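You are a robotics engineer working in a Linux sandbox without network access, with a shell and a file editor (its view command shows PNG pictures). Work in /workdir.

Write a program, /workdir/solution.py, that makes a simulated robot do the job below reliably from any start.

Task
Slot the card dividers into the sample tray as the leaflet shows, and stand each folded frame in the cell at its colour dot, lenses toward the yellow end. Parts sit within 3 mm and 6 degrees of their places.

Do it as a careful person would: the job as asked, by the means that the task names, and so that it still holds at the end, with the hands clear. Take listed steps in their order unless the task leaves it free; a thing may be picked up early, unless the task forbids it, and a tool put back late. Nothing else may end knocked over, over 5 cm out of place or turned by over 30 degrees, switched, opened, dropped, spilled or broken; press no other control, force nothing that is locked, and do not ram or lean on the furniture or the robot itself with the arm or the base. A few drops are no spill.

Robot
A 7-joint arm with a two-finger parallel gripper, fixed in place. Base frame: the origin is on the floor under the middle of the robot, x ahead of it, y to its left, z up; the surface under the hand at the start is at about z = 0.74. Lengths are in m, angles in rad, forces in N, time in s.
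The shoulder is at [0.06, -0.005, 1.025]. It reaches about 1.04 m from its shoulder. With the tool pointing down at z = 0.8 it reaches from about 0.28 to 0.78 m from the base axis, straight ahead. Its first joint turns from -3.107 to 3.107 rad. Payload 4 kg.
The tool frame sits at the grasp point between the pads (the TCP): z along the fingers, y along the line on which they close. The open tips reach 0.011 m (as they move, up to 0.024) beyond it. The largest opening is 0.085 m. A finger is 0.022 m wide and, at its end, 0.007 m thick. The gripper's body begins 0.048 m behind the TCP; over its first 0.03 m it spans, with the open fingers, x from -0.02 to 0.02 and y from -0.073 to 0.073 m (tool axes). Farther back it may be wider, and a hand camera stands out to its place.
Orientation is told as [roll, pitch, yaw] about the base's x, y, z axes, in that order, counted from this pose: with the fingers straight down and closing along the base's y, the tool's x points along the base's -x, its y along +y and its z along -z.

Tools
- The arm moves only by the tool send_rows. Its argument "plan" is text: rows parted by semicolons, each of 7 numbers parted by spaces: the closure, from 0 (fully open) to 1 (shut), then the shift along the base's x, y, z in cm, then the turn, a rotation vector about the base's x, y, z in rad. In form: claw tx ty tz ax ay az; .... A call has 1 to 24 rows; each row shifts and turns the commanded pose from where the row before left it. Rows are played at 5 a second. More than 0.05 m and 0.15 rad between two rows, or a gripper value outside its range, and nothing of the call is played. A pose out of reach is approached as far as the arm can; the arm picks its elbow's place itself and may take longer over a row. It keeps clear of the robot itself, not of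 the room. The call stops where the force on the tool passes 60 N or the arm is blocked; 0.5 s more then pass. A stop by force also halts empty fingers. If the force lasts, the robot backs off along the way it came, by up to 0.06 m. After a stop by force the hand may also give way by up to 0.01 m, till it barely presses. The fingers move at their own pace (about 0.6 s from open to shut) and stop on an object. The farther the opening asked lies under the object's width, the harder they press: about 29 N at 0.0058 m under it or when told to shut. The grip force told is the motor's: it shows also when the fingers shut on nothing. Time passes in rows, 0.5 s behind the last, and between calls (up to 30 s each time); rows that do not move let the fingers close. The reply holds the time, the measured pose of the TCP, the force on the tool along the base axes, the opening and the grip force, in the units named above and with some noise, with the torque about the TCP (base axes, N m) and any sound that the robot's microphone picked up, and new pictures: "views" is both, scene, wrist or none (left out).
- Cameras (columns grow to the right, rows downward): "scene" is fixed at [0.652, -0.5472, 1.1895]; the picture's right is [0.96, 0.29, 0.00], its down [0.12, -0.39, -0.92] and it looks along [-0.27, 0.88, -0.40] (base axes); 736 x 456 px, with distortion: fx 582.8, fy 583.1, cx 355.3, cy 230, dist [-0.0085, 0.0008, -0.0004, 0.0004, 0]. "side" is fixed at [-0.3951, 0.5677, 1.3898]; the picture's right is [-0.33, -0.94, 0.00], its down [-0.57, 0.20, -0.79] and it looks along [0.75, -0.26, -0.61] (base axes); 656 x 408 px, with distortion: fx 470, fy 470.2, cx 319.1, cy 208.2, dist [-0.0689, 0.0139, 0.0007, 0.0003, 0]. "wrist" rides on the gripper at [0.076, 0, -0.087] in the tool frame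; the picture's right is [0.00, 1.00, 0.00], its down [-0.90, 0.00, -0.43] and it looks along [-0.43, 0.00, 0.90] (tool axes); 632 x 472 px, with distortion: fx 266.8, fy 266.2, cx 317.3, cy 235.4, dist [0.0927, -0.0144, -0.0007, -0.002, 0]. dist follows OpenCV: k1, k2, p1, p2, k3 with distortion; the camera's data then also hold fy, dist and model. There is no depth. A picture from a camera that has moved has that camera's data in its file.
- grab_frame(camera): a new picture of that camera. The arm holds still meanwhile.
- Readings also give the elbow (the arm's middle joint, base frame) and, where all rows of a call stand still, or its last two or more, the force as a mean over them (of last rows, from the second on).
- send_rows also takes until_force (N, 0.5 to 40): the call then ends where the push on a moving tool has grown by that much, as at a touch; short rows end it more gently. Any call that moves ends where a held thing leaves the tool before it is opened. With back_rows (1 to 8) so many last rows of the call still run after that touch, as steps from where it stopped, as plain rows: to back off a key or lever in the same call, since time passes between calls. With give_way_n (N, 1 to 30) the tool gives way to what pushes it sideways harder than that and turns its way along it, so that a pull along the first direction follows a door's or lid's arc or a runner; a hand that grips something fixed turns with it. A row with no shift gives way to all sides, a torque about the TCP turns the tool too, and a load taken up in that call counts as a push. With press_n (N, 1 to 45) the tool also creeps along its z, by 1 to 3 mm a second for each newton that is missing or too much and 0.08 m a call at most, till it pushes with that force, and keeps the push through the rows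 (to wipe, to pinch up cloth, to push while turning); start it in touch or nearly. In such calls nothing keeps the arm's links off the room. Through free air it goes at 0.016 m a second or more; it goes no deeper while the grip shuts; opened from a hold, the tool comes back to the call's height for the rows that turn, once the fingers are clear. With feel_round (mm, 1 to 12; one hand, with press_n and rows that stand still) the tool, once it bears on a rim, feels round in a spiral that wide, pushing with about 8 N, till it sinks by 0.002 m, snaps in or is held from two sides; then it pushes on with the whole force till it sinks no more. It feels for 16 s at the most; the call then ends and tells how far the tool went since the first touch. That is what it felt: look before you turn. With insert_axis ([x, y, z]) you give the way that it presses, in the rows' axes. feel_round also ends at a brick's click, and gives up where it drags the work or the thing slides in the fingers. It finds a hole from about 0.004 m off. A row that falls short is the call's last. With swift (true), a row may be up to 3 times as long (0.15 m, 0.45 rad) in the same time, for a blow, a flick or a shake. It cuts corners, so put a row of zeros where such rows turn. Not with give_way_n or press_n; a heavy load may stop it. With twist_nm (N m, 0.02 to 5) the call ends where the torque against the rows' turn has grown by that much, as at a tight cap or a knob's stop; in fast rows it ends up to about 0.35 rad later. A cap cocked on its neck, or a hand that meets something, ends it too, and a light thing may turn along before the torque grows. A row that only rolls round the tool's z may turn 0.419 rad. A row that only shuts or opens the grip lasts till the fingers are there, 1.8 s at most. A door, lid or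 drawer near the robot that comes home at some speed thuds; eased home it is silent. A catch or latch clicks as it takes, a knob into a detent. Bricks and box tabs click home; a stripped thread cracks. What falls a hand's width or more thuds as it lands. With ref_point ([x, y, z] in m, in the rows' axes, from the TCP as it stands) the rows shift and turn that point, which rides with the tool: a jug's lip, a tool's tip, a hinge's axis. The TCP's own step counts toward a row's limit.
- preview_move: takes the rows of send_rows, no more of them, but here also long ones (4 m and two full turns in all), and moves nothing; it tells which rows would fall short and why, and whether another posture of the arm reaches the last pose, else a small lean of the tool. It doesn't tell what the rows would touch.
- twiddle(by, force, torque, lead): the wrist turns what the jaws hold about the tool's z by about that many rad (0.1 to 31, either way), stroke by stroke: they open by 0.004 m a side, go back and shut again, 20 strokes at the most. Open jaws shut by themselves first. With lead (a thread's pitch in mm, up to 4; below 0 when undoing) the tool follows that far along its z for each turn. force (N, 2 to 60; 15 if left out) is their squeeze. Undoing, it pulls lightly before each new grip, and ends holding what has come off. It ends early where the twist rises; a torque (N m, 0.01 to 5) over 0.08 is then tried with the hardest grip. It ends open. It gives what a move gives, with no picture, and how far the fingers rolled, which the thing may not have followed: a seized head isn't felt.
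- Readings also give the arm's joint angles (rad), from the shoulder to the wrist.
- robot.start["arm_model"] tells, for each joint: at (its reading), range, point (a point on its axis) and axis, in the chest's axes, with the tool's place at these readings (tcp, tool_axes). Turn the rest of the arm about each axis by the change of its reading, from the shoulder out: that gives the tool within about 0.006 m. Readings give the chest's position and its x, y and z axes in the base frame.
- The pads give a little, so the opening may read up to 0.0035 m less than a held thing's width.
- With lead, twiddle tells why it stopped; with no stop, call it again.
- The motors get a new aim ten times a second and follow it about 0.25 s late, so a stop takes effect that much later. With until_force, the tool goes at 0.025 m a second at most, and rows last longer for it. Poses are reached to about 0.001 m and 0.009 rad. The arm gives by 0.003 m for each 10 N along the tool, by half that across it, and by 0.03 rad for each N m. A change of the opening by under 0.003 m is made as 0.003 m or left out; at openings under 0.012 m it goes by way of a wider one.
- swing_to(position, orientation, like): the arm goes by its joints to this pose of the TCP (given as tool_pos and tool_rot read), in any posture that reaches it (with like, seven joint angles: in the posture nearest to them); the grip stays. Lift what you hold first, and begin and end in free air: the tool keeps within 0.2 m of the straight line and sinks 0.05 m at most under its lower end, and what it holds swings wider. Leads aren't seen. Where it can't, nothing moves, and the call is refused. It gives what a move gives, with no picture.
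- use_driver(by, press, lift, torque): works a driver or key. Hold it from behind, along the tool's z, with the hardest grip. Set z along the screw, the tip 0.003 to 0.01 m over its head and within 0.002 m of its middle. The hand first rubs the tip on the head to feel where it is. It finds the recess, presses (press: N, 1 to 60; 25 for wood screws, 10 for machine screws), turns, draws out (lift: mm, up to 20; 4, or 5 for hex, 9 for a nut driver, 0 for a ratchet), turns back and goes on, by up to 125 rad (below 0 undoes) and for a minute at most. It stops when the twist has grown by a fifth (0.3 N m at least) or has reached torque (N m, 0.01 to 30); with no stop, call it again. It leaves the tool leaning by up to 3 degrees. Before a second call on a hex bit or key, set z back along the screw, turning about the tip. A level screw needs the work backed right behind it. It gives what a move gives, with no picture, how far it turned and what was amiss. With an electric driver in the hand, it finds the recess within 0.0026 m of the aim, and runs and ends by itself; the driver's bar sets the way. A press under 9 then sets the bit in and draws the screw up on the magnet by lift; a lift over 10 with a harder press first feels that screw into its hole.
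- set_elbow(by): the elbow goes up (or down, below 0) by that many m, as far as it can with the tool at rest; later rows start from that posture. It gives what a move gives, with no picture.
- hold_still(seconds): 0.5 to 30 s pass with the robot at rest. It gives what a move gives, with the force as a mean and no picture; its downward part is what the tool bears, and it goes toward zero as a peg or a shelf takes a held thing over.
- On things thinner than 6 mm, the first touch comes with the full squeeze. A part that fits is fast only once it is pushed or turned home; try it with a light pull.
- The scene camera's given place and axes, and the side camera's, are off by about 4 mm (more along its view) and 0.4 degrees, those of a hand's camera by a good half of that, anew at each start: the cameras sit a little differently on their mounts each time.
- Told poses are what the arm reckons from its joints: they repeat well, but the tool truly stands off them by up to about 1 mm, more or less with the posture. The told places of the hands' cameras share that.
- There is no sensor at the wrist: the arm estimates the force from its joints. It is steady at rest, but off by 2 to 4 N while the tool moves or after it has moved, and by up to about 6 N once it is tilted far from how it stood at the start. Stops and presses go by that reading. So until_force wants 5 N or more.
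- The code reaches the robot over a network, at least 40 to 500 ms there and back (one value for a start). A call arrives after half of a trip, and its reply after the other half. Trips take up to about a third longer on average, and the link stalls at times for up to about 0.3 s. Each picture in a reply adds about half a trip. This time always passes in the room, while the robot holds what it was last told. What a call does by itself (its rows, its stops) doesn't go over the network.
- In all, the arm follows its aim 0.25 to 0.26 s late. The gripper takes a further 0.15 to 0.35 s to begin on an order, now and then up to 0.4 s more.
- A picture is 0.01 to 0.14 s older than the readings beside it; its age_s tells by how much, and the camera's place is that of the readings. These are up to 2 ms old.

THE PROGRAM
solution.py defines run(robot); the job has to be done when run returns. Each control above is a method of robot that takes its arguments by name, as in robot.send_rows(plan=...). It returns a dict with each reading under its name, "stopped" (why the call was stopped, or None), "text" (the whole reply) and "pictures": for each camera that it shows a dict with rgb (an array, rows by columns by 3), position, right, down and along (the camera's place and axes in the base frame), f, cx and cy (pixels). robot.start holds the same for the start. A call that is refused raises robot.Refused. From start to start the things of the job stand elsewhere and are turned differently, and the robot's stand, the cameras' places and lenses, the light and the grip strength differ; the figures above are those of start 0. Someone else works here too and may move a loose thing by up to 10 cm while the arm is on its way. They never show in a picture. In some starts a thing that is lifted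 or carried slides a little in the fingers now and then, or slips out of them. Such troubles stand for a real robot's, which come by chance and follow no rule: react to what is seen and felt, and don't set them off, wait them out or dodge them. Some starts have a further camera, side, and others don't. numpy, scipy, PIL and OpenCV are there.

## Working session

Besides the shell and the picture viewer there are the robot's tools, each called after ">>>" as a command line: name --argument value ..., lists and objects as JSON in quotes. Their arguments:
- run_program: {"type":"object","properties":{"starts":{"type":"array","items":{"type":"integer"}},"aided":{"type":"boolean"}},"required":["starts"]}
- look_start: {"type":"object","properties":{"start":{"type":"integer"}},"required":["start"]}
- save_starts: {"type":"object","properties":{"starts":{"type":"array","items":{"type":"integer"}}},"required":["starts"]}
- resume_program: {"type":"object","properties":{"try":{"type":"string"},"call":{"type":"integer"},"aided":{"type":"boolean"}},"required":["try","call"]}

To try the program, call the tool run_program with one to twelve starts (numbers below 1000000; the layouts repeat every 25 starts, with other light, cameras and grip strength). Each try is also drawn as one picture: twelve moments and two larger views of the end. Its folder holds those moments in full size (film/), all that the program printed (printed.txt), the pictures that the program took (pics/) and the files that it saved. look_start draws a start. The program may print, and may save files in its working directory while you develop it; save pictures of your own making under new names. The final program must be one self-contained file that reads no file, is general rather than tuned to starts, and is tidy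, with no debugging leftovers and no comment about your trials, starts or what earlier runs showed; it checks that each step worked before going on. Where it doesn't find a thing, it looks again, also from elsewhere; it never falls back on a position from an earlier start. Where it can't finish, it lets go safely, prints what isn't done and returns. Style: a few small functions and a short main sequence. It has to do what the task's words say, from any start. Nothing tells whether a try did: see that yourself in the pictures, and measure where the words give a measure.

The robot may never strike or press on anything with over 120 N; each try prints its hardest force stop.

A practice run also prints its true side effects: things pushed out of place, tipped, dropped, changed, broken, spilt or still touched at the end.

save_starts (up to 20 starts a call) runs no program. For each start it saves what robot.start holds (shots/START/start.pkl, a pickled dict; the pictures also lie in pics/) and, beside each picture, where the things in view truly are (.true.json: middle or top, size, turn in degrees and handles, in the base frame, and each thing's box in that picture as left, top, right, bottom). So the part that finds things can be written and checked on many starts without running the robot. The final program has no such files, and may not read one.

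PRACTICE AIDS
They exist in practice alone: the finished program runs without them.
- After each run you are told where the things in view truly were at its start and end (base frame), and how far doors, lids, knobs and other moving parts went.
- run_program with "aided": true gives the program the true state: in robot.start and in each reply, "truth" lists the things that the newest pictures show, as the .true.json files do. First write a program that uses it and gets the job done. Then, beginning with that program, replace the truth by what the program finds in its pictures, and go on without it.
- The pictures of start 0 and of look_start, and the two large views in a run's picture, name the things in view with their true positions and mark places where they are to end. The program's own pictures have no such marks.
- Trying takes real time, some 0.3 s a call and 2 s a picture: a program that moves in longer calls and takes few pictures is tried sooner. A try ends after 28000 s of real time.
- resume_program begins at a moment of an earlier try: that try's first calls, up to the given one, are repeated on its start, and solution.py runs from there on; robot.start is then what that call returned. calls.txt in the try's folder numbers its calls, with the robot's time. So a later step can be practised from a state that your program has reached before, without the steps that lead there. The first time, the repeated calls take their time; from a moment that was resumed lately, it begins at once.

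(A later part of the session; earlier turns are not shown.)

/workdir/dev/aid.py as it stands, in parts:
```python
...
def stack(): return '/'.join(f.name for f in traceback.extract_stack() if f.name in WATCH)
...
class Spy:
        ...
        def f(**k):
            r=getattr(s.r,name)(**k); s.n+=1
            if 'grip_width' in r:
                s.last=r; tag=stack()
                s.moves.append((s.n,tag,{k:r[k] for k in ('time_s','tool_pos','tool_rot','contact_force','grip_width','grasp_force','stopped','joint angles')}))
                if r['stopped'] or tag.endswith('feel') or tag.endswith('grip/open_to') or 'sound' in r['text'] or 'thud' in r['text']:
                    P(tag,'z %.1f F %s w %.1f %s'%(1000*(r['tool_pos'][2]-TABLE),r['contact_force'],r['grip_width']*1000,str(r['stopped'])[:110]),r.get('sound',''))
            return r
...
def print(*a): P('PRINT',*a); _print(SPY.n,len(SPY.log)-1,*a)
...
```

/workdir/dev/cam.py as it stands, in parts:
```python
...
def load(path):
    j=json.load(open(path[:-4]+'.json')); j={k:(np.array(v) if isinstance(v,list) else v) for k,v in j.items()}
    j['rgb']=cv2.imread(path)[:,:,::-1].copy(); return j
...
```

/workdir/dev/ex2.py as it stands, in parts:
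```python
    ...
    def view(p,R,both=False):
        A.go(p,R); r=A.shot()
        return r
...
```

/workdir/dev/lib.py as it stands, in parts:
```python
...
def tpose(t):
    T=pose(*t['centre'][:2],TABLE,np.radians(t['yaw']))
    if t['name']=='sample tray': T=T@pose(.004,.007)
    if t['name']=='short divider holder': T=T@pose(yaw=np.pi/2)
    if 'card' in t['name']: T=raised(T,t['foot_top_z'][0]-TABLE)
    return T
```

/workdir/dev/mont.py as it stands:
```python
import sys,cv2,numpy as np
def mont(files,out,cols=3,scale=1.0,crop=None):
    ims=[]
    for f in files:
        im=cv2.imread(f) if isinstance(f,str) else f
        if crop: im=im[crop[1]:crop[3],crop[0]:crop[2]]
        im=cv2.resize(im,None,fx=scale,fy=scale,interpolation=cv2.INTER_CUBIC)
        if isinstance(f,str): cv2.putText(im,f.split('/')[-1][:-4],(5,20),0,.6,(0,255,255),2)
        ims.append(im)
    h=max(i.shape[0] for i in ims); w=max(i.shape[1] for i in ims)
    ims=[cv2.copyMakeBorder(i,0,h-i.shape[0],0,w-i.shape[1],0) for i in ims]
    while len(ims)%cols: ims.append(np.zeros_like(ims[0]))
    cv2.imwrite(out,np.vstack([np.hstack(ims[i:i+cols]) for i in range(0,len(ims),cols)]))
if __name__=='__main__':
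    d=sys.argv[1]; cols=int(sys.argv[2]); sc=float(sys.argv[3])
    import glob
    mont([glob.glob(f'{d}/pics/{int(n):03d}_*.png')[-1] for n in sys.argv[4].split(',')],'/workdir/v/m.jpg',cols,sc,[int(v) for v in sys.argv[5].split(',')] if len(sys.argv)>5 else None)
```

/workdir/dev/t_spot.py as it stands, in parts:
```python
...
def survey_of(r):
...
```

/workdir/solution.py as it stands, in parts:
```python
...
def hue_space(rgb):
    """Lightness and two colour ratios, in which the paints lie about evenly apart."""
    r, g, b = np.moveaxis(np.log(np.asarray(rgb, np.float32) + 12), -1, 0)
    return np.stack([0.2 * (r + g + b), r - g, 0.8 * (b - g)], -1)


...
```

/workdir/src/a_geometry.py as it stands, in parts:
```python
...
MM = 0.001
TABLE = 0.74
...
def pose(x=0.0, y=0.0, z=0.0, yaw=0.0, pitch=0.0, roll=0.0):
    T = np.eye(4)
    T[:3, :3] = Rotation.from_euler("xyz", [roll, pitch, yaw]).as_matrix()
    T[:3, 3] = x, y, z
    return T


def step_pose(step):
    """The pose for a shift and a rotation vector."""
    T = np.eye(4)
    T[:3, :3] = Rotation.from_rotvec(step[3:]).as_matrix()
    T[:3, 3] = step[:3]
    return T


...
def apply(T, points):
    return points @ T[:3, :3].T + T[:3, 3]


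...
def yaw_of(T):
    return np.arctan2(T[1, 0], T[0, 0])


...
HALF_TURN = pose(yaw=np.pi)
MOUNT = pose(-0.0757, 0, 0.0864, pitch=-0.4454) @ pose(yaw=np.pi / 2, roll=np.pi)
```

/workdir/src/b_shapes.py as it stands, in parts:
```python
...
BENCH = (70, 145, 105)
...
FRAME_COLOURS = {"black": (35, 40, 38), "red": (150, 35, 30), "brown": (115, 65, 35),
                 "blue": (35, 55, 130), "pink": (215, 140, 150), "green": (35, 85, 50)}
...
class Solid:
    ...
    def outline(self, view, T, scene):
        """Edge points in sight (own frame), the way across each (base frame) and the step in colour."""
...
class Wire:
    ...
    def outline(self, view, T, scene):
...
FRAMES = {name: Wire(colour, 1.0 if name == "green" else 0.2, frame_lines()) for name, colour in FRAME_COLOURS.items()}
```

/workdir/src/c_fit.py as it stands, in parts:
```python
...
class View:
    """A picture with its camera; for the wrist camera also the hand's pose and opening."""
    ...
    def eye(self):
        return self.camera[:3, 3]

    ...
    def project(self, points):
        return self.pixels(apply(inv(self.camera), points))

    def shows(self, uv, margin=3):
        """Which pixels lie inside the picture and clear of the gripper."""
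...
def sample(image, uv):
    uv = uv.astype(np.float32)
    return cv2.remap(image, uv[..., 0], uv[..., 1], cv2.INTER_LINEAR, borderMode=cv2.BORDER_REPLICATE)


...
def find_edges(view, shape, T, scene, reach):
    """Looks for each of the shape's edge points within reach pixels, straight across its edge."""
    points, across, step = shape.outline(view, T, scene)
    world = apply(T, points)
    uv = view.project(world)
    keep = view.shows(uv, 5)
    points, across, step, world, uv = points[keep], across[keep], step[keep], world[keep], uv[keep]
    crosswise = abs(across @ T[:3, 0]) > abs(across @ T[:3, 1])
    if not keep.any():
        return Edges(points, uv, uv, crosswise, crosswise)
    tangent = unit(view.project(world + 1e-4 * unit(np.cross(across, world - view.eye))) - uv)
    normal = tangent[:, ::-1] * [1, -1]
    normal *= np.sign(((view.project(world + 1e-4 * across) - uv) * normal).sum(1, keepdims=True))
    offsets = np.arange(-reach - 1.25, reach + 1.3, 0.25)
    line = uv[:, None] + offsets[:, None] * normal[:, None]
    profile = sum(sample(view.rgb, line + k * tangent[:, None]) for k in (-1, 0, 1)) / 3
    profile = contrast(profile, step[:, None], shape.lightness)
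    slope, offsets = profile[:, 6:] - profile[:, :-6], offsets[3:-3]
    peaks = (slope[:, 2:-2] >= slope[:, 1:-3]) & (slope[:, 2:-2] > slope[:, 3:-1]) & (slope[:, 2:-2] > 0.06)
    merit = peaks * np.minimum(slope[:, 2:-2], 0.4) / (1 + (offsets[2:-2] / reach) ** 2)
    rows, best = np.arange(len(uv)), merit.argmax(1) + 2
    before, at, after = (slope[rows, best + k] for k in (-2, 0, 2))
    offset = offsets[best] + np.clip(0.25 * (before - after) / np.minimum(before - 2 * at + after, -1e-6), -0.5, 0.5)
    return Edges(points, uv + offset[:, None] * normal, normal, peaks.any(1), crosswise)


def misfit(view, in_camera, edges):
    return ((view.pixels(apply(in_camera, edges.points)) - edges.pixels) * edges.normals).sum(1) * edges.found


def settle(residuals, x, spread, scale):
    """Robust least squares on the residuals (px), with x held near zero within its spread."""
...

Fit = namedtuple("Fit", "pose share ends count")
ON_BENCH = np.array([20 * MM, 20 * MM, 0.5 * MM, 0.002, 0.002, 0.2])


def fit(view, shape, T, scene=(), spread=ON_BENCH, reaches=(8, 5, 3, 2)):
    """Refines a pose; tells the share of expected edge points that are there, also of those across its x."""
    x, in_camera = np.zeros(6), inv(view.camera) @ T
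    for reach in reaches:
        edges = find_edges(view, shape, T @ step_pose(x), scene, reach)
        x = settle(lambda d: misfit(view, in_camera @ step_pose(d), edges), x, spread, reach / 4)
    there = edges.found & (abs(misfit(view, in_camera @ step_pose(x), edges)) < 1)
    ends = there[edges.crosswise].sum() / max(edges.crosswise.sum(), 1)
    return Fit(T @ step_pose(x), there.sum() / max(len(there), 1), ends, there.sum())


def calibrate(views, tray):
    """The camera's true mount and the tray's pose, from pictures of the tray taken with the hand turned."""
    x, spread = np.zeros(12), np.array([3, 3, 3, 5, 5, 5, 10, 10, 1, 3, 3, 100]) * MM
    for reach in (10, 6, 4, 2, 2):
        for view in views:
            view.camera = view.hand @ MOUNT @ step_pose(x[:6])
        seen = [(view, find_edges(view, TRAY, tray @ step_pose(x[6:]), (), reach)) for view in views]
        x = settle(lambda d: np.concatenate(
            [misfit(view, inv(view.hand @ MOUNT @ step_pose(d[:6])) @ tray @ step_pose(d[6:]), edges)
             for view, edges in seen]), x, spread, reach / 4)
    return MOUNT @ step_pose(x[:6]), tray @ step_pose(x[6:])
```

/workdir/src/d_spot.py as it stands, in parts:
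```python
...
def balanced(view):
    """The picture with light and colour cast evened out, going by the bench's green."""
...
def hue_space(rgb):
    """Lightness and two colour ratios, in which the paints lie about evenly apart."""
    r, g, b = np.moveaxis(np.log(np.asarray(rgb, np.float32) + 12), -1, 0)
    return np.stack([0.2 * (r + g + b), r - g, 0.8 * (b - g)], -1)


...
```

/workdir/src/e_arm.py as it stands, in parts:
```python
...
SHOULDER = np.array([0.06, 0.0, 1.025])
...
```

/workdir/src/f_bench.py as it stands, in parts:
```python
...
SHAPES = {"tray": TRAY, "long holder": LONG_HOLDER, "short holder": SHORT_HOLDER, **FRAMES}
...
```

View /workdir/v/m.jpg

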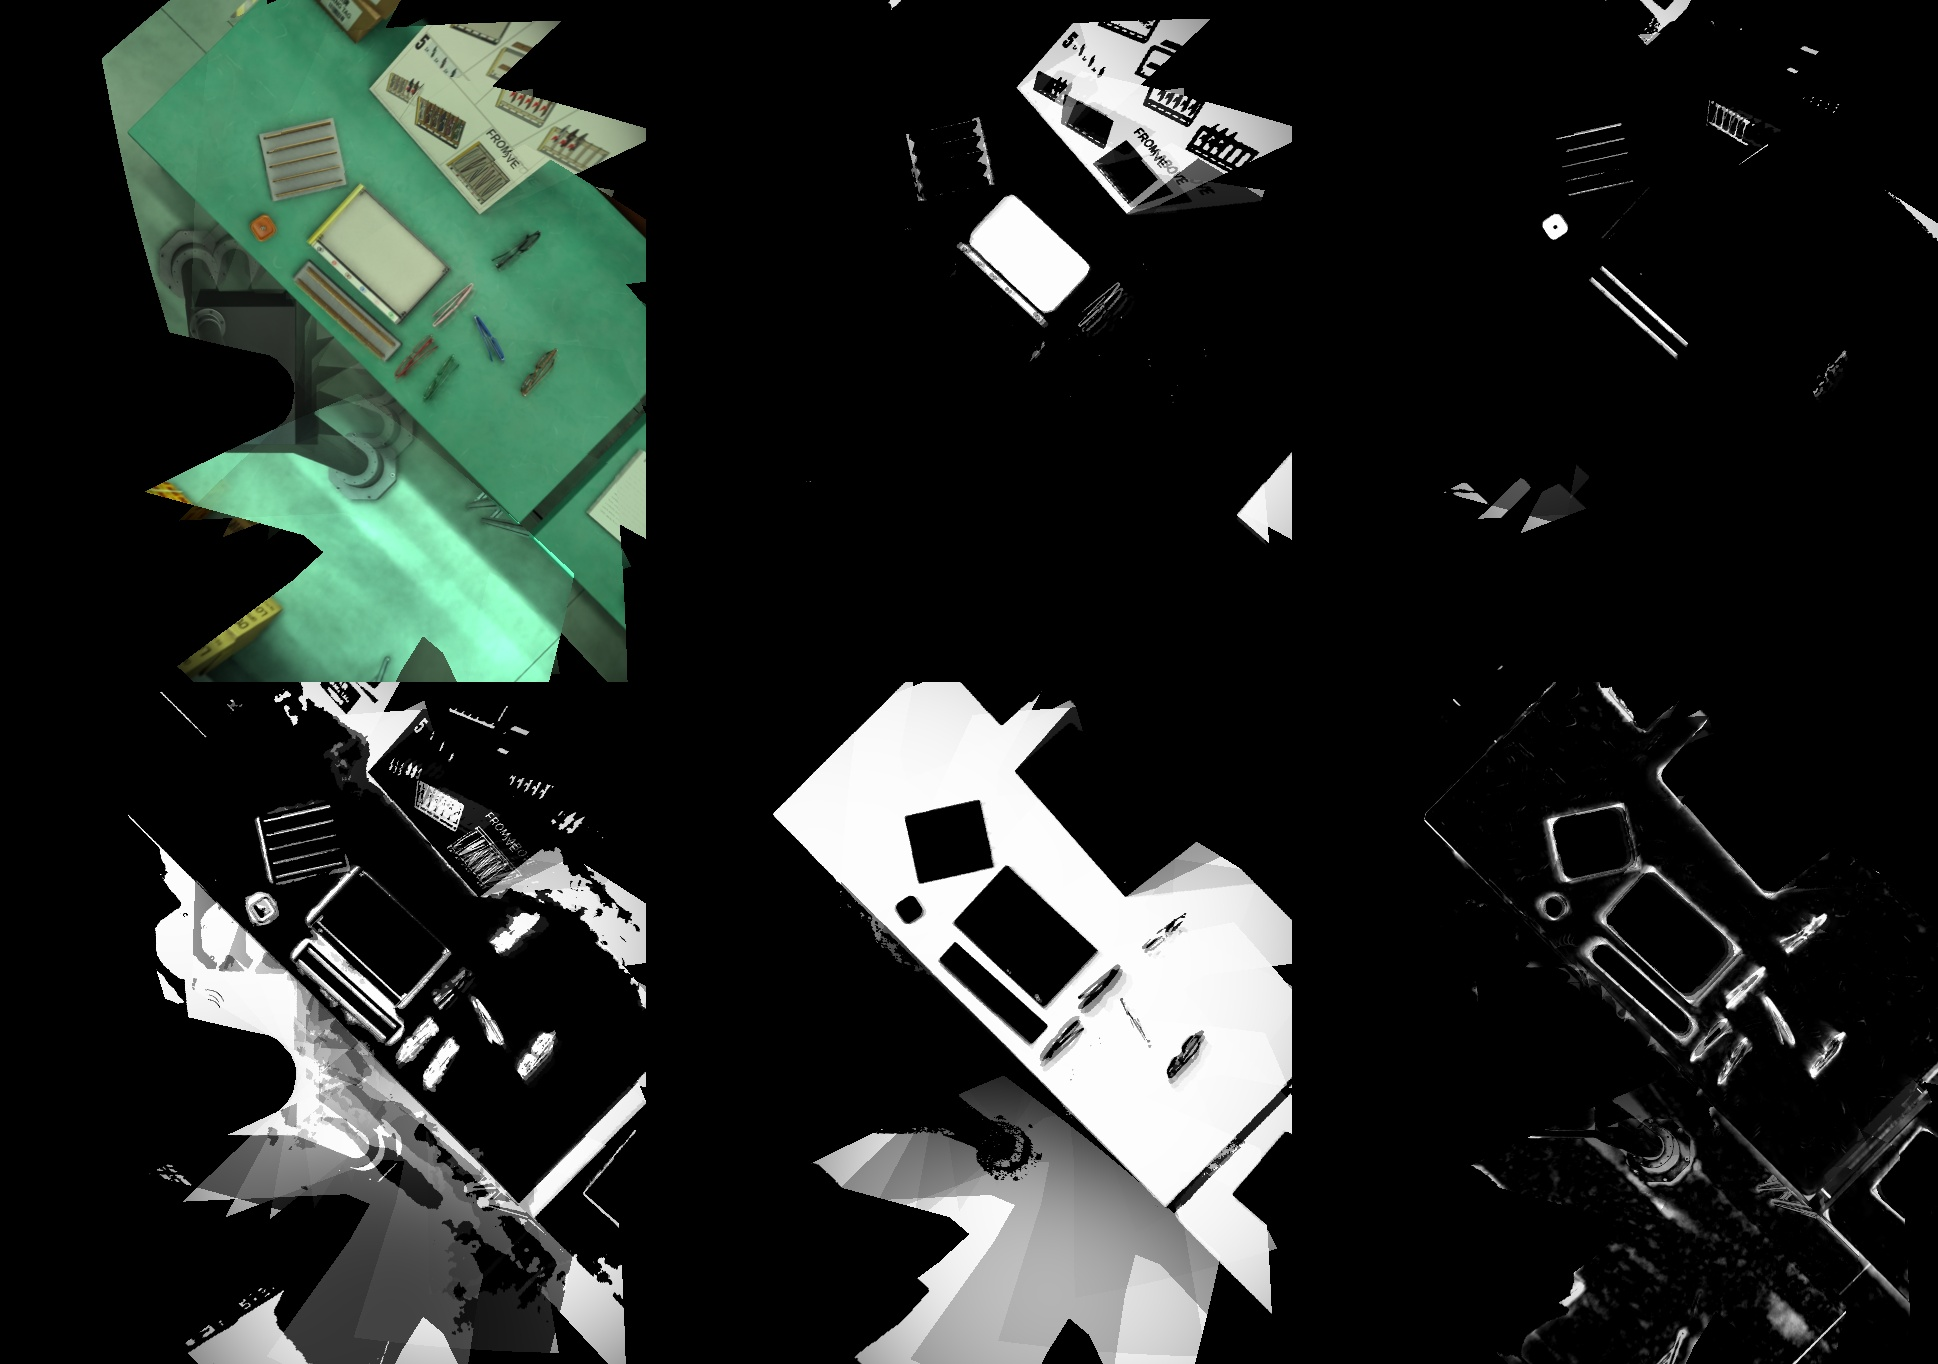

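```bash
cd /workdir/dev; cat > t_col.py <<'E'
from t_spot import *
R=sorted(sum([glob.glob(f'/workdir/runs/{a}*') for a in ('009','010_start[123]','011')],[]))
def grid(x0,x1,y0,y1,z): return np.array([[x,y,z] for x in np.linspace(x0,x1,9) for y in np.linspace(y0,y1,5)])*MM
A={}
for r in R:
    views,G=survey_of(r)
    S={'felt':('tray',grid(-120,120,-60,60,4)),'yellow':('tray',grid(-156,-152,-80,80,20)),'label':('tray',grid(-100,100,-96,-92,20)),
       'hold':('short holder',grid(-80,80,-18,18,13)),'lhold':('long holder',grid(-140,140,-3,3,13)),'bench':('tray',grid(-140,140,100,110,0))}
    if 'leaflet' in G: S['leaf']=('leaflet',grid(-200,200,4,10,8))
    line=r[14:]
    for k,(n,P) in S.items():
        W=apply(G[n],P)
        vs=sorted(views,key=lambda v:norm(v.eye[:2]-W.mean(0)[:2]))[:3]
        for v in vs:
            uv=v.project(W); ok=v.shows(uv)
            if ok.sum()<10: continue
            raw=np.median(sample(v.rgb,uv[None,ok])[0],0)
            c=np.median(sample(balanced(v),uv[None,ok])[0],0); A.setdefault(k,[]).append(np.r_[raw,c,hue_space(c)])
for k,a in A.items():
    a=np.array(a); print(k); print(np.percentile(a,(2,50,98),axis=0))
E
python3 t_col.py
```

```text
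felt
[[202.72 190.72 176.73 135.38 175.82 145.99   3.06  -0.26  -0.15]
 [235.89 229.79 217.01 169.01 192.57 161.53   3.14  -0.13  -0.13]
 [254.64 254.4  246.99 199.09 208.2  176.02   3.2   -0.04  -0.1 ]]
yellow
[[225.54 209.76  97.69 137.55 183.37  87.04   3.05  -0.28  -0.65]
 [252.67 241.42 177.43 181.34 204.34 136.21   3.12  -0.11  -0.3 ]
 [254.9  254.63 219.47 241.98 229.13 152.3    3.17   0.05  -0.18]]
label
[[217.88 206.95 202.76 135.26 174.54 150.38   3.07  -0.29  -0.13]
 [247.13 244.06 241.62 174.34 201.05 177.21   3.17  -0.16  -0.1 ]
 [254.63 254.05 254.1  235.08 249.35 214.47   3.3   -0.04  -0.05]]
hold
[[125.25 120.24 117.39 104.25 126.33 104.55   2.89  -0.23  -0.17]
 [160.93 160.54 151.48 115.2  133.85 112.73   2.93  -0.13  -0.13]
 [202.37 196.5  184.82 126.52 141.45 120.66   2.97  -0.03  -0.09]]
lhold
[[116.62 113.69 111.12 100.91 119.52 101.45   2.88  -0.24  -0.19]
 [160.65 154.85 146.56 112.95 129.96 110.32   2.92  -0.12  -0.12]
 [215.59 195.78 179.81 131.22 150.69 125.17   2.98   0.    -0.09]]
bench
[[ 86.91 141.6  115.52  67.63 125.02  90.91   2.79  -0.63  -0.23]
 [107.89 167.   139.03  78.06 146.07 108.75   2.87  -0.55  -0.22]
 [155.7  210.78 180.14  92.35 156.72 119.09   2.93  -0.44  -0.2 ]]
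leaf
[[177.19 176.86 157.2  120.68 153.96 124.47   2.98  -0.23  -0.16]
 [210.43 204.29 186.2  140.93 170.33 139.57   3.05  -0.16  -0.15]
 [253.69 248.41 234.22 165.36 180.04 148.54   3.1   -0.07  -0.12]]
```

```bash
cd /workdir/dev; cat > t_col.py <<'E'
from t_spot import *
R=sorted(sum([glob.glob(f'/workdir/runs/{a}*') for a in ('009','010_start[123]','011')],[]))
def grid(x0,x1,y0,y1,z): return np.array([[x,y,z] for x in np.linspace(x0,x1,9) for y in np.linspace(y0,y1,5)])*MM
A={}
def bal(view,nom=(95,150,125)):
    r, g, b = view.rgb.transpose(2, 0, 1)
    bench = (g > 1.25 * r) & (g > 1.05 * b) & (g > 60)
    return view.rgb*np.float32(nom/np.percentile(view.rgb[bench], 60, axis=0))
for r in R:
    views,G=survey_of(r); B={id(v):bal(v) for v in views}
    S={'felt':('tray',grid(-120,120,-60,60,4)),'yellow':('tray',grid(-156,-152,-80,80,20)),
       'hold':('short holder',grid(-80,80,-18,18,13)),'bench':('tray',grid(-140,140,100,110,0))}
    for c in FRAMES: S[c]=(c,FRAMES[c].points)
    for k,(n,P) in S.items():
        W=apply(G[n],P)
        vs=sorted(views,key=lambda v:norm(v.eye[:2]-W.mean(0)[:2]))[:2]
        for v in vs:
            if k in FRAMES: W=apply(G[n],np.vstack([P+[0,dy*MM,0] for dy in (-3,-1.5,0,1.5,3)]))
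            uv=v.project(W); ok=v.shows(uv)
            if ok.sum()<10: continue
            raw=sample(v.rgb,uv[None,ok])[0]; c=sample(B[id(v)],uv[None,ok])[0]
            if k in FRAMES:
                d=norm(hue_space(c)-hue_space([95,150,125]),axis=1); m=d>np.percentile(d,70); raw=raw[m]; c=c[m]
            raw=np.median(raw,0); c=np.median(c,0); A.setdefault(k,[]).append(np.r_[hue_space(raw),c,hue_space(c)])
for k,a in A.items():
    a=np.array(a); print(k); print(np.percentile(a,(0,50,100),axis=0))
E
python3 t_col.py
```

```text
felt
[[  3.18  -0.05  -0.09 178.07 179.31 172.43   3.16  -0.04  -0.05]
 [  3.29   0.02  -0.04 224.19 198.16 191.76   3.23   0.09  -0.03]
 [  3.35   0.08  -0.   267.82 214.42 211.09   3.29   0.21   0.01]]
yellow
[[  3.11  -0.01  -0.63 178.15 187.77  99.05   3.14  -0.05  -0.61]
 [  3.27   0.02  -0.21 245.67 211.7  164.47   3.22   0.11  -0.18]
 [  3.33   0.14  -0.07 337.27 242.42 182.9    3.26   0.32  -0.06]]
hold
[[  2.93  -0.05  -0.1  142.51 134.4  126.96   2.99   0.01  -0.06]
 [  3.08   0.03  -0.02 159.25 138.68 135.67   3.03   0.12  -0.02]
 [  3.2    0.11   0.03 172.2  149.18 149.41   3.06   0.22   0.02]]
bench
[[  2.89  -0.54  -0.2   86.92 126.92 105.24   2.86  -0.44  -0.14]
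 [  3.01  -0.41  -0.13 107.06 151.66 130.16   2.96  -0.32  -0.12]
 [  3.19  -0.23  -0.09 125.91 159.52 141.57   3.02  -0.22  -0.09]]
black
[[ 2.29 -0.43 -0.23 31.14 37.91 31.39  2.29 -0.34 -0.18]
 [ 2.53 -0.21 -0.14 47.29 57.67 48.33  2.48 -0.16 -0.12]
 [ 2.66 -0.07 -0.02 65.11 67.5  60.3   2.6   0.03 -0.04]]
red
[[  2.44   0.64  -0.18  87.16  31.75  24.92   2.4    0.65  -0.14]
 [  2.72   0.76  -0.1  136.65  53.19  47.45   2.66   0.81  -0.08]
 [  2.9    0.93  -0.02 165.03  66.77  56.49   2.74   0.99  -0.04]]
brown
[[  2.48   0.05  -0.39  56.49  42.8   28.4    2.42   0.13  -0.33]
 [  2.69   0.3   -0.26 105.49  67.73  46.08   2.64   0.37  -0.25]
 [  2.85   0.46  -0.15 122.98  84.25  59.61   2.74   0.61  -0.16]]
blue
[[  2.6   -0.53   0.23  34.38  63.65  97.04   2.59  -0.57   0.25]
 [  2.77  -0.4    0.35  48.32  71.26 119.09   2.68  -0.35   0.34]
 [  2.88  -0.18   0.47  60.32  84.96 137.57   2.76  -0.21   0.46]]
pink
[[  2.95   0.12  -0.05 140.54 108.2  109.52   2.93   0.15  -0.03]
 [  3.11   0.26   0.01 191.47 131.86 136.64   3.05   0.35   0.03]
 [  3.22   0.37   0.07 250.31 162.96 170.72   3.19   0.53   0.08]]
green
[[  2.39  -0.85  -0.36  19.44  58.38  34.55   2.31  -0.81  -0.33]
 [  2.65  -0.63  -0.28  44.98  90.14  60.5    2.59  -0.58  -0.27]
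 [  2.82  -0.45  -0.2   54.32 110.71  75.15   2.68  -0.47  -0.22]]
```

```bash
cd /workdir; cat > src/d_spot.py <<'E'


# ---------------------------------------------------------------- spotting things from afar

CELL = 2.5 * MM
STENCIL = CELL * np.stack(np.meshgrid(*[np.arange(-80, 81)] * 2), -1)   # the grid round a thing


def hue_space(rgb):
    """Lightness and two colour ratios, in which the paints lie about evenly apart."""
    r, g, b = np.moveaxis(np.log(np.asarray(rgb, np.float32) + 12), -1, 0)
    return np.stack([0.2 * (r + g + b), r - g, 0.8 * (b - g)], -1)


def cues(view):
    """For each kind of surface, how much each pixel looks like it."""
    def disc(radius):
        return cv2.getStructuringElement(cv2.MORPH_ELLIPSE, (2 * int(radius * scale) + 3,) * 2)

    scale = view.focal / (view.eye[2] - TABLE)
    around = cv2.medianBlur(np.uint8(view.rgb), len(disc(25 * MM)))
    _, red, blue = hue_space(view.rgb).transpose(2, 0, 1)
    other = np.uint8(red > -0.16)
    bulky = cv2.dilate(cv2.morphologyEx(other, cv2.MORPH_OPEN, disc(16 * MM)), disc(5 * MM))
    stark = np.clip(norm(view.rgb - around, axis=2) / norm(around + 1.0, axis=2) * 4.5 - 0.2, 0, 1)
    return {"green": 1 - other, "other": other, "yellow": other * np.clip(-5 * blue - 0.3, 0, 1),
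            "thin": stark * (1 - bulky)}


class Plan:
    """The bench from above, put together from pictures."""

    def __init__(self, views):
        self.views, self.cues = views, [cues(view) for view in views]
        eyes = np.array([view.eye for view in views])
        margin = 0.85 * (eyes[:, 2].max() - TABLE)
        low, high = eyes.min(0) - margin, eyes.max(0) + margin
        self.xy = np.stack(np.meshgrid(np.arange(low[0], high[0], CELL), np.arange(low[1], high[1], CELL)), -1)
        self.free = abs(norm(self.xy - SHOULDER[:2], axis=2) - 0.58) < 0.32

    def layer(self, cue, z):
        """A cue as it lies at a height over the bench; pictures from straight above count most."""
        total, weights = 0, 0.003
        points = np.insert(self.xy, 2, TABLE + z, -1)
        for view, maps in zip(self.views, self.cues):
            uv = view.project(points)
            weight = view.shows(uv) * ((view.eye[2] - TABLE - z) / norm(points - view.eye, axis=2)) ** 6
            total, weights = total + weight * sample(np.float32(maps[cue]), uv), weights + weight
        return np.float32(total / weights)

    def occupy(self, shape, T):
        """Keeps other things from being found in this one's place."""
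        own = apply(inv(T), np.insert(self.xy, 2, TABLE, -1))[..., :2]
        self.free &= ((own < shape.points.min(0)[:2]) | (own > shape.points.max(0)[:2])).any(2)

    def matches(self, pattern, count):
        """The poses at which a pattern of (cue, height, stencil) answers best, as (score, pose)."""
        stencils = np.float32(np.dstack([stencil for _, _, stencil in pattern]))
        half = int(norm(STENCIL[stencils.any(2)], axis=1).max() / CELL) + 1
        layers = np.pad(np.dstack([self.layer(cue, z) for cue, z, _ in pattern]), ((half,) * 2, (half,) * 2, (0, 0)))
        best, yaw = np.zeros(self.free.shape, np.float32), np.zeros(self.free.shape)
        for turn in range(0, 360, 4):
            matrix = cv2.getRotationMatrix2D((80, 80), -turn, 1) + [[0, 0, half - 80]] * 2
            score = cv2.matchTemplate(layers, cv2.warpAffine(stencils, matrix, (2 * half + 1,) * 2), cv2.TM_CCORR)
            yaw[score > best] = np.radians(turn)
            best = np.maximum(best, score * self.free)
        found = []
        for _ in range(count):
            at = np.unravel_index(best.argmax(), best.shape)
            found.append((best[at], pose(*self.xy[at], TABLE, yaw[at])))
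            best[norm(self.xy - self.xy[at], axis=2) < 0.02] = 0
        return found

    def nearest(self, T):
        """The three pictures that show a place from nearest by."""
        return sorted(self.views, key=lambda v: norm(v.eye - T[:3, 3]) - v.shows(v.project(T[:3, 3])))[:3]


def patch(x0, x1, y0, y1):
    return ((STENCIL >= np.array([x0, y0]) * MM) & (STENCIL <= np.array([x1, y1]) * MM)).all(-1)


def evenly(region):
    return region / region.sum()


def slab_pattern(x0, x1, y0, y1, z):
    """A rectangle that is not green, with green all round it."""
    ring = patch(x0 - 16, x1 + 16, y0 - 16, y1 + 16) & ~patch(x0 - 2, x1 + 2, y0 - 2, y1 + 2)
    rim = patch(x0, x1, y0, y1) & ~patch(x0 + 16, x1 - 16, y0 + 16, y1 - 16)
    return [("other", z * MM, (evenly(patch(x0, x1, y0, y1)) + evenly(rim)) / 4), ("green", z * MM, evenly(ring) / 2)]


def wire_pattern(points):
    """Thin lines at the heights of a frame's tubes, with bare bench beside them."""
    pattern = []
    for z in np.percentile(points[:, 2], (8, 35, 65, 92)):
        gap = cKDTree(points[abs(points[:, 2] - z) < 3 * MM, :2]).query(STENCIL)[0]
        on, off = (np.exp(-(gap / width) ** 2) * (gap < 0.02) for width in (2.2 * MM, 10 * MM))
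        pattern.append(("thin", z, (evenly(on) - 0.8 * evenly(off)) / 2))
    return pattern


PATTERNS = {"tray": slab_pattern(-160, 152, -103, 89, 16) + [
                ("yellow", 20 * MM, 0.1 * (evenly(patch(-160, -148, -100, 86)) - evenly(patch(140, 152, -100, 86))))],
            "long holder": slab_pattern(-158, 158, -30, 30, 12), "short holder": slab_pattern(-95, 95, -85, 85, 12)}


def colour_misfit(views, T):
    """How unlike each frame's colour the thing at a frame's pose is."""
    points = np.vstack([FRAMES["black"].points + [0, aside, 0] for aside in np.linspace(-3, 3, 5) * MM])
    seen = np.vstack([hue_space(sample(view.rgb, view.project(apply(T, points))[None])[0]) for view in views])
    plain = hue_space(BENCH) + [0.15, 0.2, 0.1]
    stark = norm(seen - plain, axis=1)
    colour = np.median(seen[stark > np.percentile(stark, 72)], axis=0)
    return norm(colour - 0.75 * hue_space(list(FRAME_COLOURS.values())) - 0.25 * plain, axis=1)


def turned_round(T):
    """A frame's pose with its lenses the other way, on the same outline."""
    return T @ pose(0, 5 * MM) @ HALF_TURN @ pose(0, -5 * MM)
E
cat > dev/t_spot.py <<'E'
from lib import *
import time
from multiprocessing import Pool
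def err(T,G,sym=2*np.pi):
    d=inv(G)@T; return d[0,3]*1000,d[1,3]*1000,np.degrees((yaw_of(d)+sym/2)%sym-sym/2)
def survey_of(r):
    L=pickle.load(open(r+'/log.pkl','rb')); E=L['log'][:9]
    views=[View(dict(e['pic'],rgb=cv2.imdecode(e['pic']['rgb'],1)),MOUNT,e['width']) for e in E]
    S=L['start']; G={}
    G['tray']=tpose([t for t in S if t['name']=='sample tray'][0])
    for n in ('long','short'):
        c=[t for t in S if t['name']==n+' card divider']; G[n+' holder']=pose(*np.mean([t['centre'][:2] for t in c],0),TABLE,np.radians(c[0]['yaw']))
    for c,t in zip(FRAMES,[t for t in S if t['name']=='sample frame']): G[c]=tpose(t)
    return views,G
def one(r):
    cv2.setNumThreads(1)
    views,G=survey_of(r); t0=time.time(); plan=Plan(views); out=r[14:]
    for n,p in PATTERNS.items():
        m=plan.matches(p,1); sc,T=m[0]; plan.occupy(SHAPES[n],T)
        out+=' %s %.2f'%(n[:2],sc)+('(%.0f %.0f %.0f)'%err(T,G[n],np.pi if 'holder' in n else 2*np.pi) if n in G else '')
    t1=time.time(); out+=' |'
    for sc,T in plan.matches(wire_pattern(FRAMES['red'].points),9):
        e={c:err(T,G[c]) for c in FRAMES}; c=min(e,key=lambda c:norm(e[c][:2]))
        cm=colour_misfit(plan.nearest(T),T); o=cm.argsort()
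        out+=' %.2f[%s %.0f,%.0f %s%.0f/%.0f]'%(sc,c[:3],norm(e[c][:2]),e[c][2],'' if list(FRAMES)[o[0]]==c else '!!',100*cm[o[0]],100*cm[o[1]]) if norm(e[c][:2])<19 else ' %.2f-%.0f'%(sc,100*cm.min())
    return out+' t %.0f %.0f'%(t1-t0,time.time()-t1)
if __name__=='__main__':
    R=sorted(sum([glob.glob(f'/workdir/runs/{a}*') for a in sys.argv[1:]],[]))
    for o in Pool(2).imap(one,R): print(o,flush=True)
E
cd dev; OMP_NUM_THREADS=1 python3 t_spot.py 009 010_start[123] 011
```

```text
009_start0 tr 1.00(-0 -1 -2) lo 0.95(-1 1 1) sh 0.96(-3 1 -1) | 0.77[red 3,0 9/57] 0.71[bla 3,1 14/44] 0.61[blu 2,2 16/43] 0.60[bro 2,-2 6/45] 0.58[pin 3,0 14/45] 0.51[red 17,0 15/50] 0.50-15 0.49[bla 18,-3 20/40] 0.45-21 t 12 6
010_start1 tr 0.99(-4 3 2) lo 0.96(-3 4 -1) sh 0.95(2 0 1) | 0.75[red 3,-1 11/55] 0.74[pin 3,-2 9/53] 0.73[bro 2,-1 !!37/62] 0.62[bla 2,1 9/49] 0.61[blu 3,1 14/51] 0.55[pin 17,-2 8/54] 0.53-17 0.51[gre 4,-2 4/56] 0.50-10 t 12 6
010_start19 tr 0.95(-2 -1 -2) lo 0.93(-1 -2 -2) sh 0.95(-2 0 1) | 0.75[red 2,2 18/46] 0.74[bro 2,0 11/42] 0.68[pin 2,0 11/46] 0.65[bla 2,-2 21/36] 0.62[blu 6,-1 23/41] 0.61[gre 2,1 18/44] 0.57-19 0.55-28 0.52-29 t 12 6
010_start2 tr 1.04(-4 1 -1) lo 0.94(-2 1 2) sh 0.95(-1 4 -1) | 0.76[bro 1,-1 31/47] 0.74[bla 5,-1 4/55] 0.72[red 2,-1 16/48] 0.69[pin 4,2 13/47] 0.67[blu 4,1 5/54] 0.52[pin 18,-6 8/48] 0.51[gre 4,1 10/54] 0.51-nan 0.51-nan t 12 6
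010_start20 tr 1.03(-2 1 2) lo 0.91(-3 2 2) sh 0.95(-1 2 -1) | 0.79[red 3,1 22/42] 0.72[pin 1,1 10/47] 0.71[bro 3,-2 !!33/70] 0.65[bla 4,0 22/34] 0.59-31 0.54[blu 3,2 18/50] 0.52-29 0.51-5 0.50[gre 2,2 13/62] t 12 6
010_start3 tr 1.04(-0 -2 -1) lo 0.96(-2 2 -1) sh 0.96(-1 -1 -1) | 0.75[pin 1,1 16/43] 0.71[bro 3,1 14/53] 0.69[bla 5,-1 19/55] 0.63[red 1,2 9/60] 0.61[blu 4,-1 17/40] 0.56-13 0.55-9 0.50[gre 3,-0 15/53] 0.49-10 t 12 6
011_start10 tr 1.07(1 -1 0) lo 0.93(-2 -1 -1) sh 0.96(1 -2 -1) | 0.79[red 3,-1 13/50] 0.78[bro 3,-1 26/54] 0.76[blu 4,0 15/51] 0.71[bla 1,-2 16/51] 0.67[pin 2,-0 12/47] 0.62-13 0.59-21 0.58-22 0.57[gre 2,-1 19/59] t 13 8
011_start11 tr 1.06(-1 -2 -1) lo 0.94(-0 -3 1) sh 0.96(-2 -3 -1) | 0.80[red 3,-1 16/52] 0.78[bro 7,-1 19/40] 0.71[pin 4,1 7/56] 0.70[bla 6,-2 8/47] 0.60[gre 5,1 13/61] 0.60[blu 4,-2 12/56] 0.59[bro 14,-1 21/37] 0.57-26 0.55-26 t 13 7
011_start12 tr 1.01(2 1 -0) lo 0.94(3 -0 1) sh 0.95(0 -2 1) | 0.81[red 3,0 17/44] 0.69[pin 3,-1 1/50] 0.66[bla 5,-1 8/49] 0.66[bro 3,0 20/39] 0.55-26 0.55[gre 2,2 4/54] 0.53-30 0.51[blu 1,1 15/46] 0.50-3 t 13 6
011_start13 tr 1.02(-2 -3 -1) lo 0.96(-0 -3 0) sh 0.96(-4 -5 -1) | 0.76[bla 7,1 12/48] 0.72[red 2,-2 17/53] 0.64[bro 7,-0 18/33] 0.64[pin 5,-1 10/58] 0.60[blu 4,1 16/54] 0.54[gre 6,-1 6/60] 0.48-nan 0.46-27 0.46-22 t 14 6
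011_start14 tr 1.04(-2 1 -2) lo 0.96(0 3 0) sh 0.96(0 2 0) | 0.74[bro 2,1 19/44] 0.70[bla 4,-1 12/43] 0.68[red 6,-2 17/53] 0.63[pin 4,-2 9/59] 0.59[blu 1,1 8/57] 0.51-nan 0.51-16 0.50-20 0.49[red 16,2 21/50] t 14 7
011_start19 tr 0.95(-3 -1 -2) lo 0.93(-2 -2 -2) sh 0.95(-2 1 1) | 0.76[red 2,2 17/46] 0.72[bro 5,0 13/39] 0.69[pin 2,0 11/47] 0.67[bla 3,-2 22/35] 0.63[blu 7,-1 22/41] 0.61[gre 3,1 21/44] 0.54-20 0.52-29 0.51-26 t 14 6
011_start4 tr 0.97(-3 1 -2) lo 0.92(-3 4 1) sh 0.94(-1 -1 -2) | 0.73[red 1,-0 23/45] 0.68[pin 3,1 15/62] 0.67[bla 2,-0 16/50] 0.59[bro 2,-2 19/32] 0.51-34 0.49[blu 3,-1 19/52] 0.46-16 0.45-36 0.44-15 t 14 7
011_start5 tr 1.06(0 -4 -1) lo 0.91(0 -6 -2) sh 0.97(-1 -3 0) | 0.76[bla 2,0 20/60] 0.75[red 4,-2 10/60] 0.69[pin 5,1 10/54] 0.69[blu 4,0 5/55] 0.66[bro 3,-2 16/43] 0.54[gre 5,1 13/58] 0.54-6 0.54-4 0.54-17 t 14 6
011_start6 tr 1.05(-3 -0 -1) lo 0.93(0 -1 0) sh 0.95(-2 2 2) | 0.74[pin 3,0 6/52] 0.69[bla 3,1 9/45] 0.63[bro 1,1 18/44] 0.59[red 5,-1 9/55] 0.54[gre 4,1 8/50] 0.53[blu 3,1 8/52] 0.51-5 0.51-4 0.50-20 t 13 7
011_start7 tr 1.02(-2 -2 1) lo 0.90(-3 -1 2) sh 0.95(-2 0 -2) | 0.73[bla 3,-2 17/51] 0.72[pin 5,-2 10/45] 0.71[red 4,-2 7/62] 0.71[blu 2,-0 13/47] 0.70[bro 4,-2 7/54] 0.56-13 0.54[pin 17,2 8/47] 0.53[gre 4,-2 9/59] 0.47[bla 18,-2 12/48] t 13 7
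011_start8 tr 1.06(-4 -2 -0) lo 0.96(-2 -1 1) sh 0.95(-5 -0 -2) | 0.71[red 4,0 10/54] 0.70[bro 5,-0 14/48] 0.67[bla 8,1 44/74] 0.66[pin 6,-1 5/53] 0.60[blu 6,2 19/48] 0.56[gre 6,-1 11/53] 0.52-15 0.48-18 0.48-17 t 15 7
011_start9 tr 0.98(1 -3 -2) lo 0.92(0 -0 -1) sh 0.95(-0 -3 2) | 0.83[red 2,-1 15/60] 0.75[bla 4,0 13/47] 0.69[bro 3,-0 13/40] 0.63[blu 3,1 12/51] 0.63[pin 1,-1 11/57] 0.56[gre 4,-1 6/59] 0.50-21 0.50-23 0.49-24 t 14 7
numpy/_core/fromnumeric.py:3860: RuntimeWarning: Mean of empty slice.
  return _methods._mean(a, axis=axis, dtype=dtype,
numpy/_core/_methods.py:136: RuntimeWarning: invalid value encountered in divide
  ret = um.true_divide(
numpy/_core/fromnumeric.py:3860: RuntimeWarning: Mean of empty slice.
  return _methods._mean(a, axis=axis, dtype=dtype,
numpy/_core/_methods.py:136: RuntimeWarning: invalid value encountered in divide
  ret = um.true_divide(
```

```bash
cd /workdir; python3 - <<'E'
import re
s=open('src/c_fit.py').read()
old=s[s.index('Fit = namedtuple'):s.index('def calibrate')]
new='''Fit = namedtuple("Fit", "pose share ends count")
ON_BENCH = np.array([20 * MM, 20 * MM, 0.5 * MM, 0.002, 0.002, 0.2])


def fit(views, shape, T, scene=(), spread=ON_BENCH, reaches=(8, 5, 3, 2)):
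    """Refines a pose; tells the share of expected edge points that are there, also of those across its x."""
    def residuals(d):
        return np.concatenate([misfit(view, inv(view.camera) @ T @ step_pose(d), edges) for view, edges in seen])

    x = np.zeros(6)
    for reach in reaches:
        seen = [(view, find_edges(view, shape, T @ step_pose(x), scene, reach)) for view in views]
        x = settle(residuals, x, spread, reach / 4)
    there = np.concatenate([edges.found for _, edges in seen]) & (abs(residuals(x)) < 1)
    ends = there[np.concatenate([edges.crosswise for _, edges in seen])]
    return Fit(T @ step_pose(x), there.sum() / max(len(there), 1), ends.sum() / max(len(ends), 1), there.sum())


def best(fits):
    return max(fits, key=lambda found: found.share)


'''
s=s.replace(old,new).replace('rows, best = np.arange(len(uv)), merit.argmax(1) + 2','rows, top = np.arange(len(uv)), merit.argmax(1) + 2').replace('slope[rows, best + k]','slope[rows, top + k]').replace('offsets[best] +','offsets[top] +')
open('src/c_fit.py','w').write(s)
s=open('src/d_spot.py').read()
s=s.replace('best, yaw = np.zeros','top, yaw = np.zeros').replace('score > best','score > top').replace('best = np.maximum(best,','top = np.maximum(top,').replace('best.argmax(), best.shape','top.argmax(), top.shape').replace('(best[at]','(top[at]').replace('best[norm(','top[norm(')
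old=s[s.index('def colour_misfit'):s.index('def turned_round')]
new='''def colour_misfit(views, T):
    """How unlike each frame's colour the thing at a frame's pose is."""
    points = np.vstack([FRAMES["black"].points + [0, aside, 0] for aside in np.linspace(-3, 3, 5) * MM])
    pixels = [(view, view.project(apply(T, points))) for view in views]
    seen = np.vstack([hue_space(sample(view.rgb, uv[None])[0])[view.shows(uv)] for view, uv in pixels])
    plain = hue_space(BENCH) + [0.15, 0.2, 0.1]
    stark = norm(seen - plain, axis=1)
    colour = np.median(seen[stark >= np.percentile(stark, 72)], axis=0)
    return norm(colour - 0.75 * hue_space(list(FRAME_COLOURS.values())) - 0.25 * plain, axis=1)


'''
s=s.replace(old,new)
open('src/d_spot.py','w').write(s)
E
cd dev; cat > t_fr.py <<'E'
from t_spot import *
def one(r):
    cv2.setNumThreads(1)
    views,G=survey_of(r); plan=Plan(views); out=r[14:]
    for n in PATTERNS: plan.occupy(SHAPES[n],G[n])
    scene=[(SHAPES[n],G[n]) for n in PATTERNS]; t0=time.time()
    M=plan.matches(wire_pattern(FRAMES['red'].points),14); t1=time.time()
    im=cv2.cvtColor(np.uint8(255*np.clip(plan.layer('thin',.032),0,1)),cv2.COLOR_GRAY2BGR)
    for sc,T in M:
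        vs=plan.nearest(T); cm=colour_misfit(vs,T); o=cm.argsort(); col=list(FRAMES)[o[0]]
        F=[fit(vs,FRAMES[col],g,scene,ON_BENCH,(4,3,2)) for g in (T,turned_round(T))]; f=best(F); T=f.pose
        e={c:err(T,G[c]) for c in FRAMES}; c=min(e,key=lambda c:norm(e[c][:2]))
        out+=' [%s %.0f,%.0f %s%.0f %.0f/%.0f]'%(c[:3],norm(e[c][:2]),e[c][2],'' if col==c else '!!',100*cm[o[0]],100*F[0].share,100*F[1].share) if norm(e[c][:2])<25 else ' %.0f'%(100*f.share)
        cv2.circle(im,tuple(np.int32((T[:2,3]-plan.xy[0,0])/CELL)),6,(0,255,0) if norm(e[c][:2])<25 else (0,0,255),1)
    cv2.imwrite('/workdir/v/thin_%s.png'%r[14:],im[::-1])
    return out+' t %.0f %.0f'%(t1-t0,time.time()-t1)
if __name__=='__main__':
    R=sorted(sum([glob.glob(f'/workdir/runs/{a}*') for a in sys.argv[1:]],[]))
    for o in Pool(2).imap(one,R): print(o,flush=True)
    mont(['/workdir/v/thin_%s.png'%r[14:] for r in R[:6]],'/workdir/v/m.jpg',3,.9)
E
OMP_NUM_THREADS=1 python3 t_fr.py 009 010_start[123] 011_start[4-9] 011_start1[0-4]
```

```text
009_start0 [red 1,-0 9 81/26] [bla 1,0 14 76/25] [blu 1,-0 16 69/22] [bro 2,-0 6 67/26] [pin 1,0 14 80/31] [red 6,-0 15 52/22] [red 14,-1 14 38/24] [bla 15,-1 20 35/30] [bla 19,2 21 31/18] [blu 16,-1 25 34/26] [blu 20,3 25 24/14] [gre 2,0 10 50/30] [pin 6,0 14 57/22] 15 t 6 4
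010_start1 [red 2,-0 11 87/27] [pin 3,-0 9 80/30] [bro 3,0 15 58/23] [bla 3,-0 9 80/30] [blu 3,0 14 73/23] [pin 9,-2 8 47/30] [red 8,0 17 55/26] [gre 2,-1 4 60/31] [pin 13,0 10 44/19] [bro 10,3 17 34/23] [blu 10,-2 19 47/28] [bro 22,-12 17 19/12] [red 6,-0 17 48/28] 25 t 6 4
010_start19 [red 3,0 18 85/24] [bro 4,1 9 70/31] [pin 3,0 12 82/31] [bla 3,-1 21 85/30] [blu 4,1 23 72/36] [gre 3,1 19 73/35] [bro 8,1 13 59/39] [red 13,-1 28 39/23] 28 [bro 3,1 12 67/20] [pin 12,-2 8 36/23] [red 13,2 26 35/17] [blu 3,1 28 73/26] [pin 10,1 10 39/24] t 7 4
010_start2 [bro 4,1 19 86/27] [bla 4,-1 6 82/26] [red 3,0 16 85/26] [pin 3,-0 14 85/35] [blu 3,-0 5 82/25] [pin 9,-1 8 45/19] [gre 3,-0 10 69/33] 41 37 [blu 4,-1 8 72/35] [red 13,1 26 37/20] [blu 15,2 7 46/23] [red 15,1 26 37/23] [bla 19,-0 9 35/22] t 6 4
010_start20 [red 2,0 23 88/25] [pin 1,0 10 80/32] [bro 2,-0 17 76/28] [bla 2,-1 22 84/28] [red 8,-1 31 53/30] [blu 2,-0 16 79/20] [red 15,2 27 47/18] [pin 15,-1 5 39/22] [gre 3,0 13 74/32] 24 [bro 18,-0 24 33/20] [pin 9,1 6 45/22] 29 [bla 18,-2 15 41/21] t 6 4
010_start3 [pin 3,-0 16 82/30] [bro 2,-0 14 79/25] [bla 3,-0 16 82/28] [red 1,0 9 82/33] [blu 3,0 17 80/28] [pin 13,-1 13 52/30] [bro 16,-2 9 46/26] [gre 4,-0 15 69/30] [pin 9,0 10 47/22] [bro 1,-0 10 71/22] [bla 20,-4 11 33/30] [red 17,6 7 27/21] 25 [red 9,0 6 48/26] t 6 4
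011_start10 [red 2,-0 8 83/35] [bro 3,-0 26 72/19] [blu 2,0 15 64/30] [bla 2,-1 16 82/32] [pin 3,-0 12 83/25] [blu 4,0 13 61/24] [red 2,-0 16 79/26] [red 5,0 14 79/34] [gre 3,0 19 82/31] [blu 3,0 12 63/25] [bla 19,-0 6 41/24] 37 38 [pin 17,-1 9 23/33] t 6 4
011_start11 [red 3,-0 15 79/36] [bro 6,0 14 68/37] [pin 3,-0 7 83/32] [bla 4,-0 8 85/28] [gre 4,1 13 69/30] [blu 3,-0 12 81/27] [bro 6,0 15 69/32] [bro 16,2 19 43/22] [red 4,0 25 79/24] [pin 5,1 7 56/24] [red 6,0 26 49/29] 24 [pin 15,-1 8 47/22] [bla 18,-2 10 39/27] t 6 4
011_start12 [red 2,0 17 87/29] [pin 3,0 1 83/30] [bla 2,1 8 83/33] [bro 2,1 11 73/23] [red 11,1 24 52/21] [gre 1,1 4 54/33] [red 11,-1 30 46/28] [blu 1,0 15 74/25] [pin 12,-1 3 48/26] [pin 4,0 3 78/24] [bro 20,-3 15 20/21] 21 [bla 18,-1 11 35/27] 30 t 6 4
011_start13 [bla 6,0 12 86/34] [red 4,-1 18 84/31] [bro 6,-0 19 79/25] [pin 5,-0 9 84/29] [blu 5,0 16 85/28] [gre 5,-0 6 70/39] 26 [red 11,1 28 37/25] [red 11,0 23 50/22] [bla 15,-1 23 43/27] 16 25 [bla 16,12 20 33/29] [pin 14,-1 12 53/23] t 7 4
011_start14 [bro 3,0 19 70/23] [bla 2,-0 12 75/28] [red 3,-0 17 85/25] [pin 3,-0 9 77/29] [blu 3,0 8 82/30] 28 [bla 15,2 16 37/23] [bro 15,4 19 31/18] [red 7,1 21 41/26] [bro 16,-1 19 26/20] [red 18,0 26 31/26] 19 28 [pin 19,-171 8 27/21] t 6 4
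011_start4 [red 1,0 23 84/32] [pin 1,0 15 85/24] [bla 1,-0 16 85/28] [bro 2,-1 19 78/29] [red 9,-0 33 55/32] [blu 1,-0 19 81/25] [pin 18,2 16 39/21] [red 8,1 34 51/28] [pin 15,-1 15 41/29] [bla 19,-2 29 38/23] [bro 17,1 25 40/20] 17 [gre 2,4 11 35/28] 11 t 6 4
011_start5 [bla 4,0 16 85/37] [red 3,-0 10 86/31] [pin 3,-0 10 82/29] [blu 3,1 5 70/29] [bro 3,1 16 81/25] [gre 4,-0 13 68/38] [blu 7,2 6 58/22] [blu 5,0 4 70/27] [red 12,-3 16 42/29] [pin 7,1 7 46/24] [red 15,1 17 44/22] [pin 17,-2 8 40/27] [bla 16,-3 3 37/26] [pin 17,-96 37 8/8] t 6 4
011_start6 [pin 3,0 6 75/26] [bla 3,0 9 77/31] [bro 4,0 13 66/26] [red 3,-0 10 83/28] [gre 4,2 8 62/30] [blu 3,0 8 79/26] [pin 15,-1 5 40/26] [pin 4,1 4 50/19] [bro 22,178 18 32/9] [bla 15,2 11 37/20] 19 [red 7,0 14 47/21] [bla 11,-1 10 40/31] 11 t 6 4
011_start7 [bla 4,-0 17 83/36] [pin 3,-0 10 84/30] [red 3,-0 7 84/35] [blu 3,-0 13 87/33] [bro 4,-0 6 75/23] [bla 19,0 13 47/28] [pin 4,0 7 59/25] [gre 4,-0 8 72/40] [bla 11,-2 12 45/40] [blu 8,1 18 62/21] 33 [red 10,0 11 49/23] [pin 17,-2 6 43/25] [blu 13,-2 21 47/29] t 7 4
011_start8 [red 4,0 10 84/33] [bro 7,0 14 75/31] [bla 8,-0 14 70/25] [pin 5,-0 5 82/26] [blu 5,0 20 81/30] [gre 8,-0 11 63/25] [bro 8,0 15 73/36] [red 10,1 17 41/20] [red 9,1 17 57/26] 24 [bro 7,0 14 74/25] [pin 21,7 1 23/23] 39 26 t 7 4
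011_start9 [red 3,-0 15 86/34] [bla 3,1 13 87/33] [bro 3,0 13 81/27] [blu 4,-0 11 89/33] [pin 2,0 11 87/31] [gre 3,-0 7 71/34] [bla 15,-2 21 46/25] [red 16,1 22 44/22] [red 17,-3 23 37/32] [bla 8,3 21 49/28] [pin 9,1 13 52/24] 14 [bro 15,1 20 40/26] [blu 12,1 21 54/29] t 6 4
```

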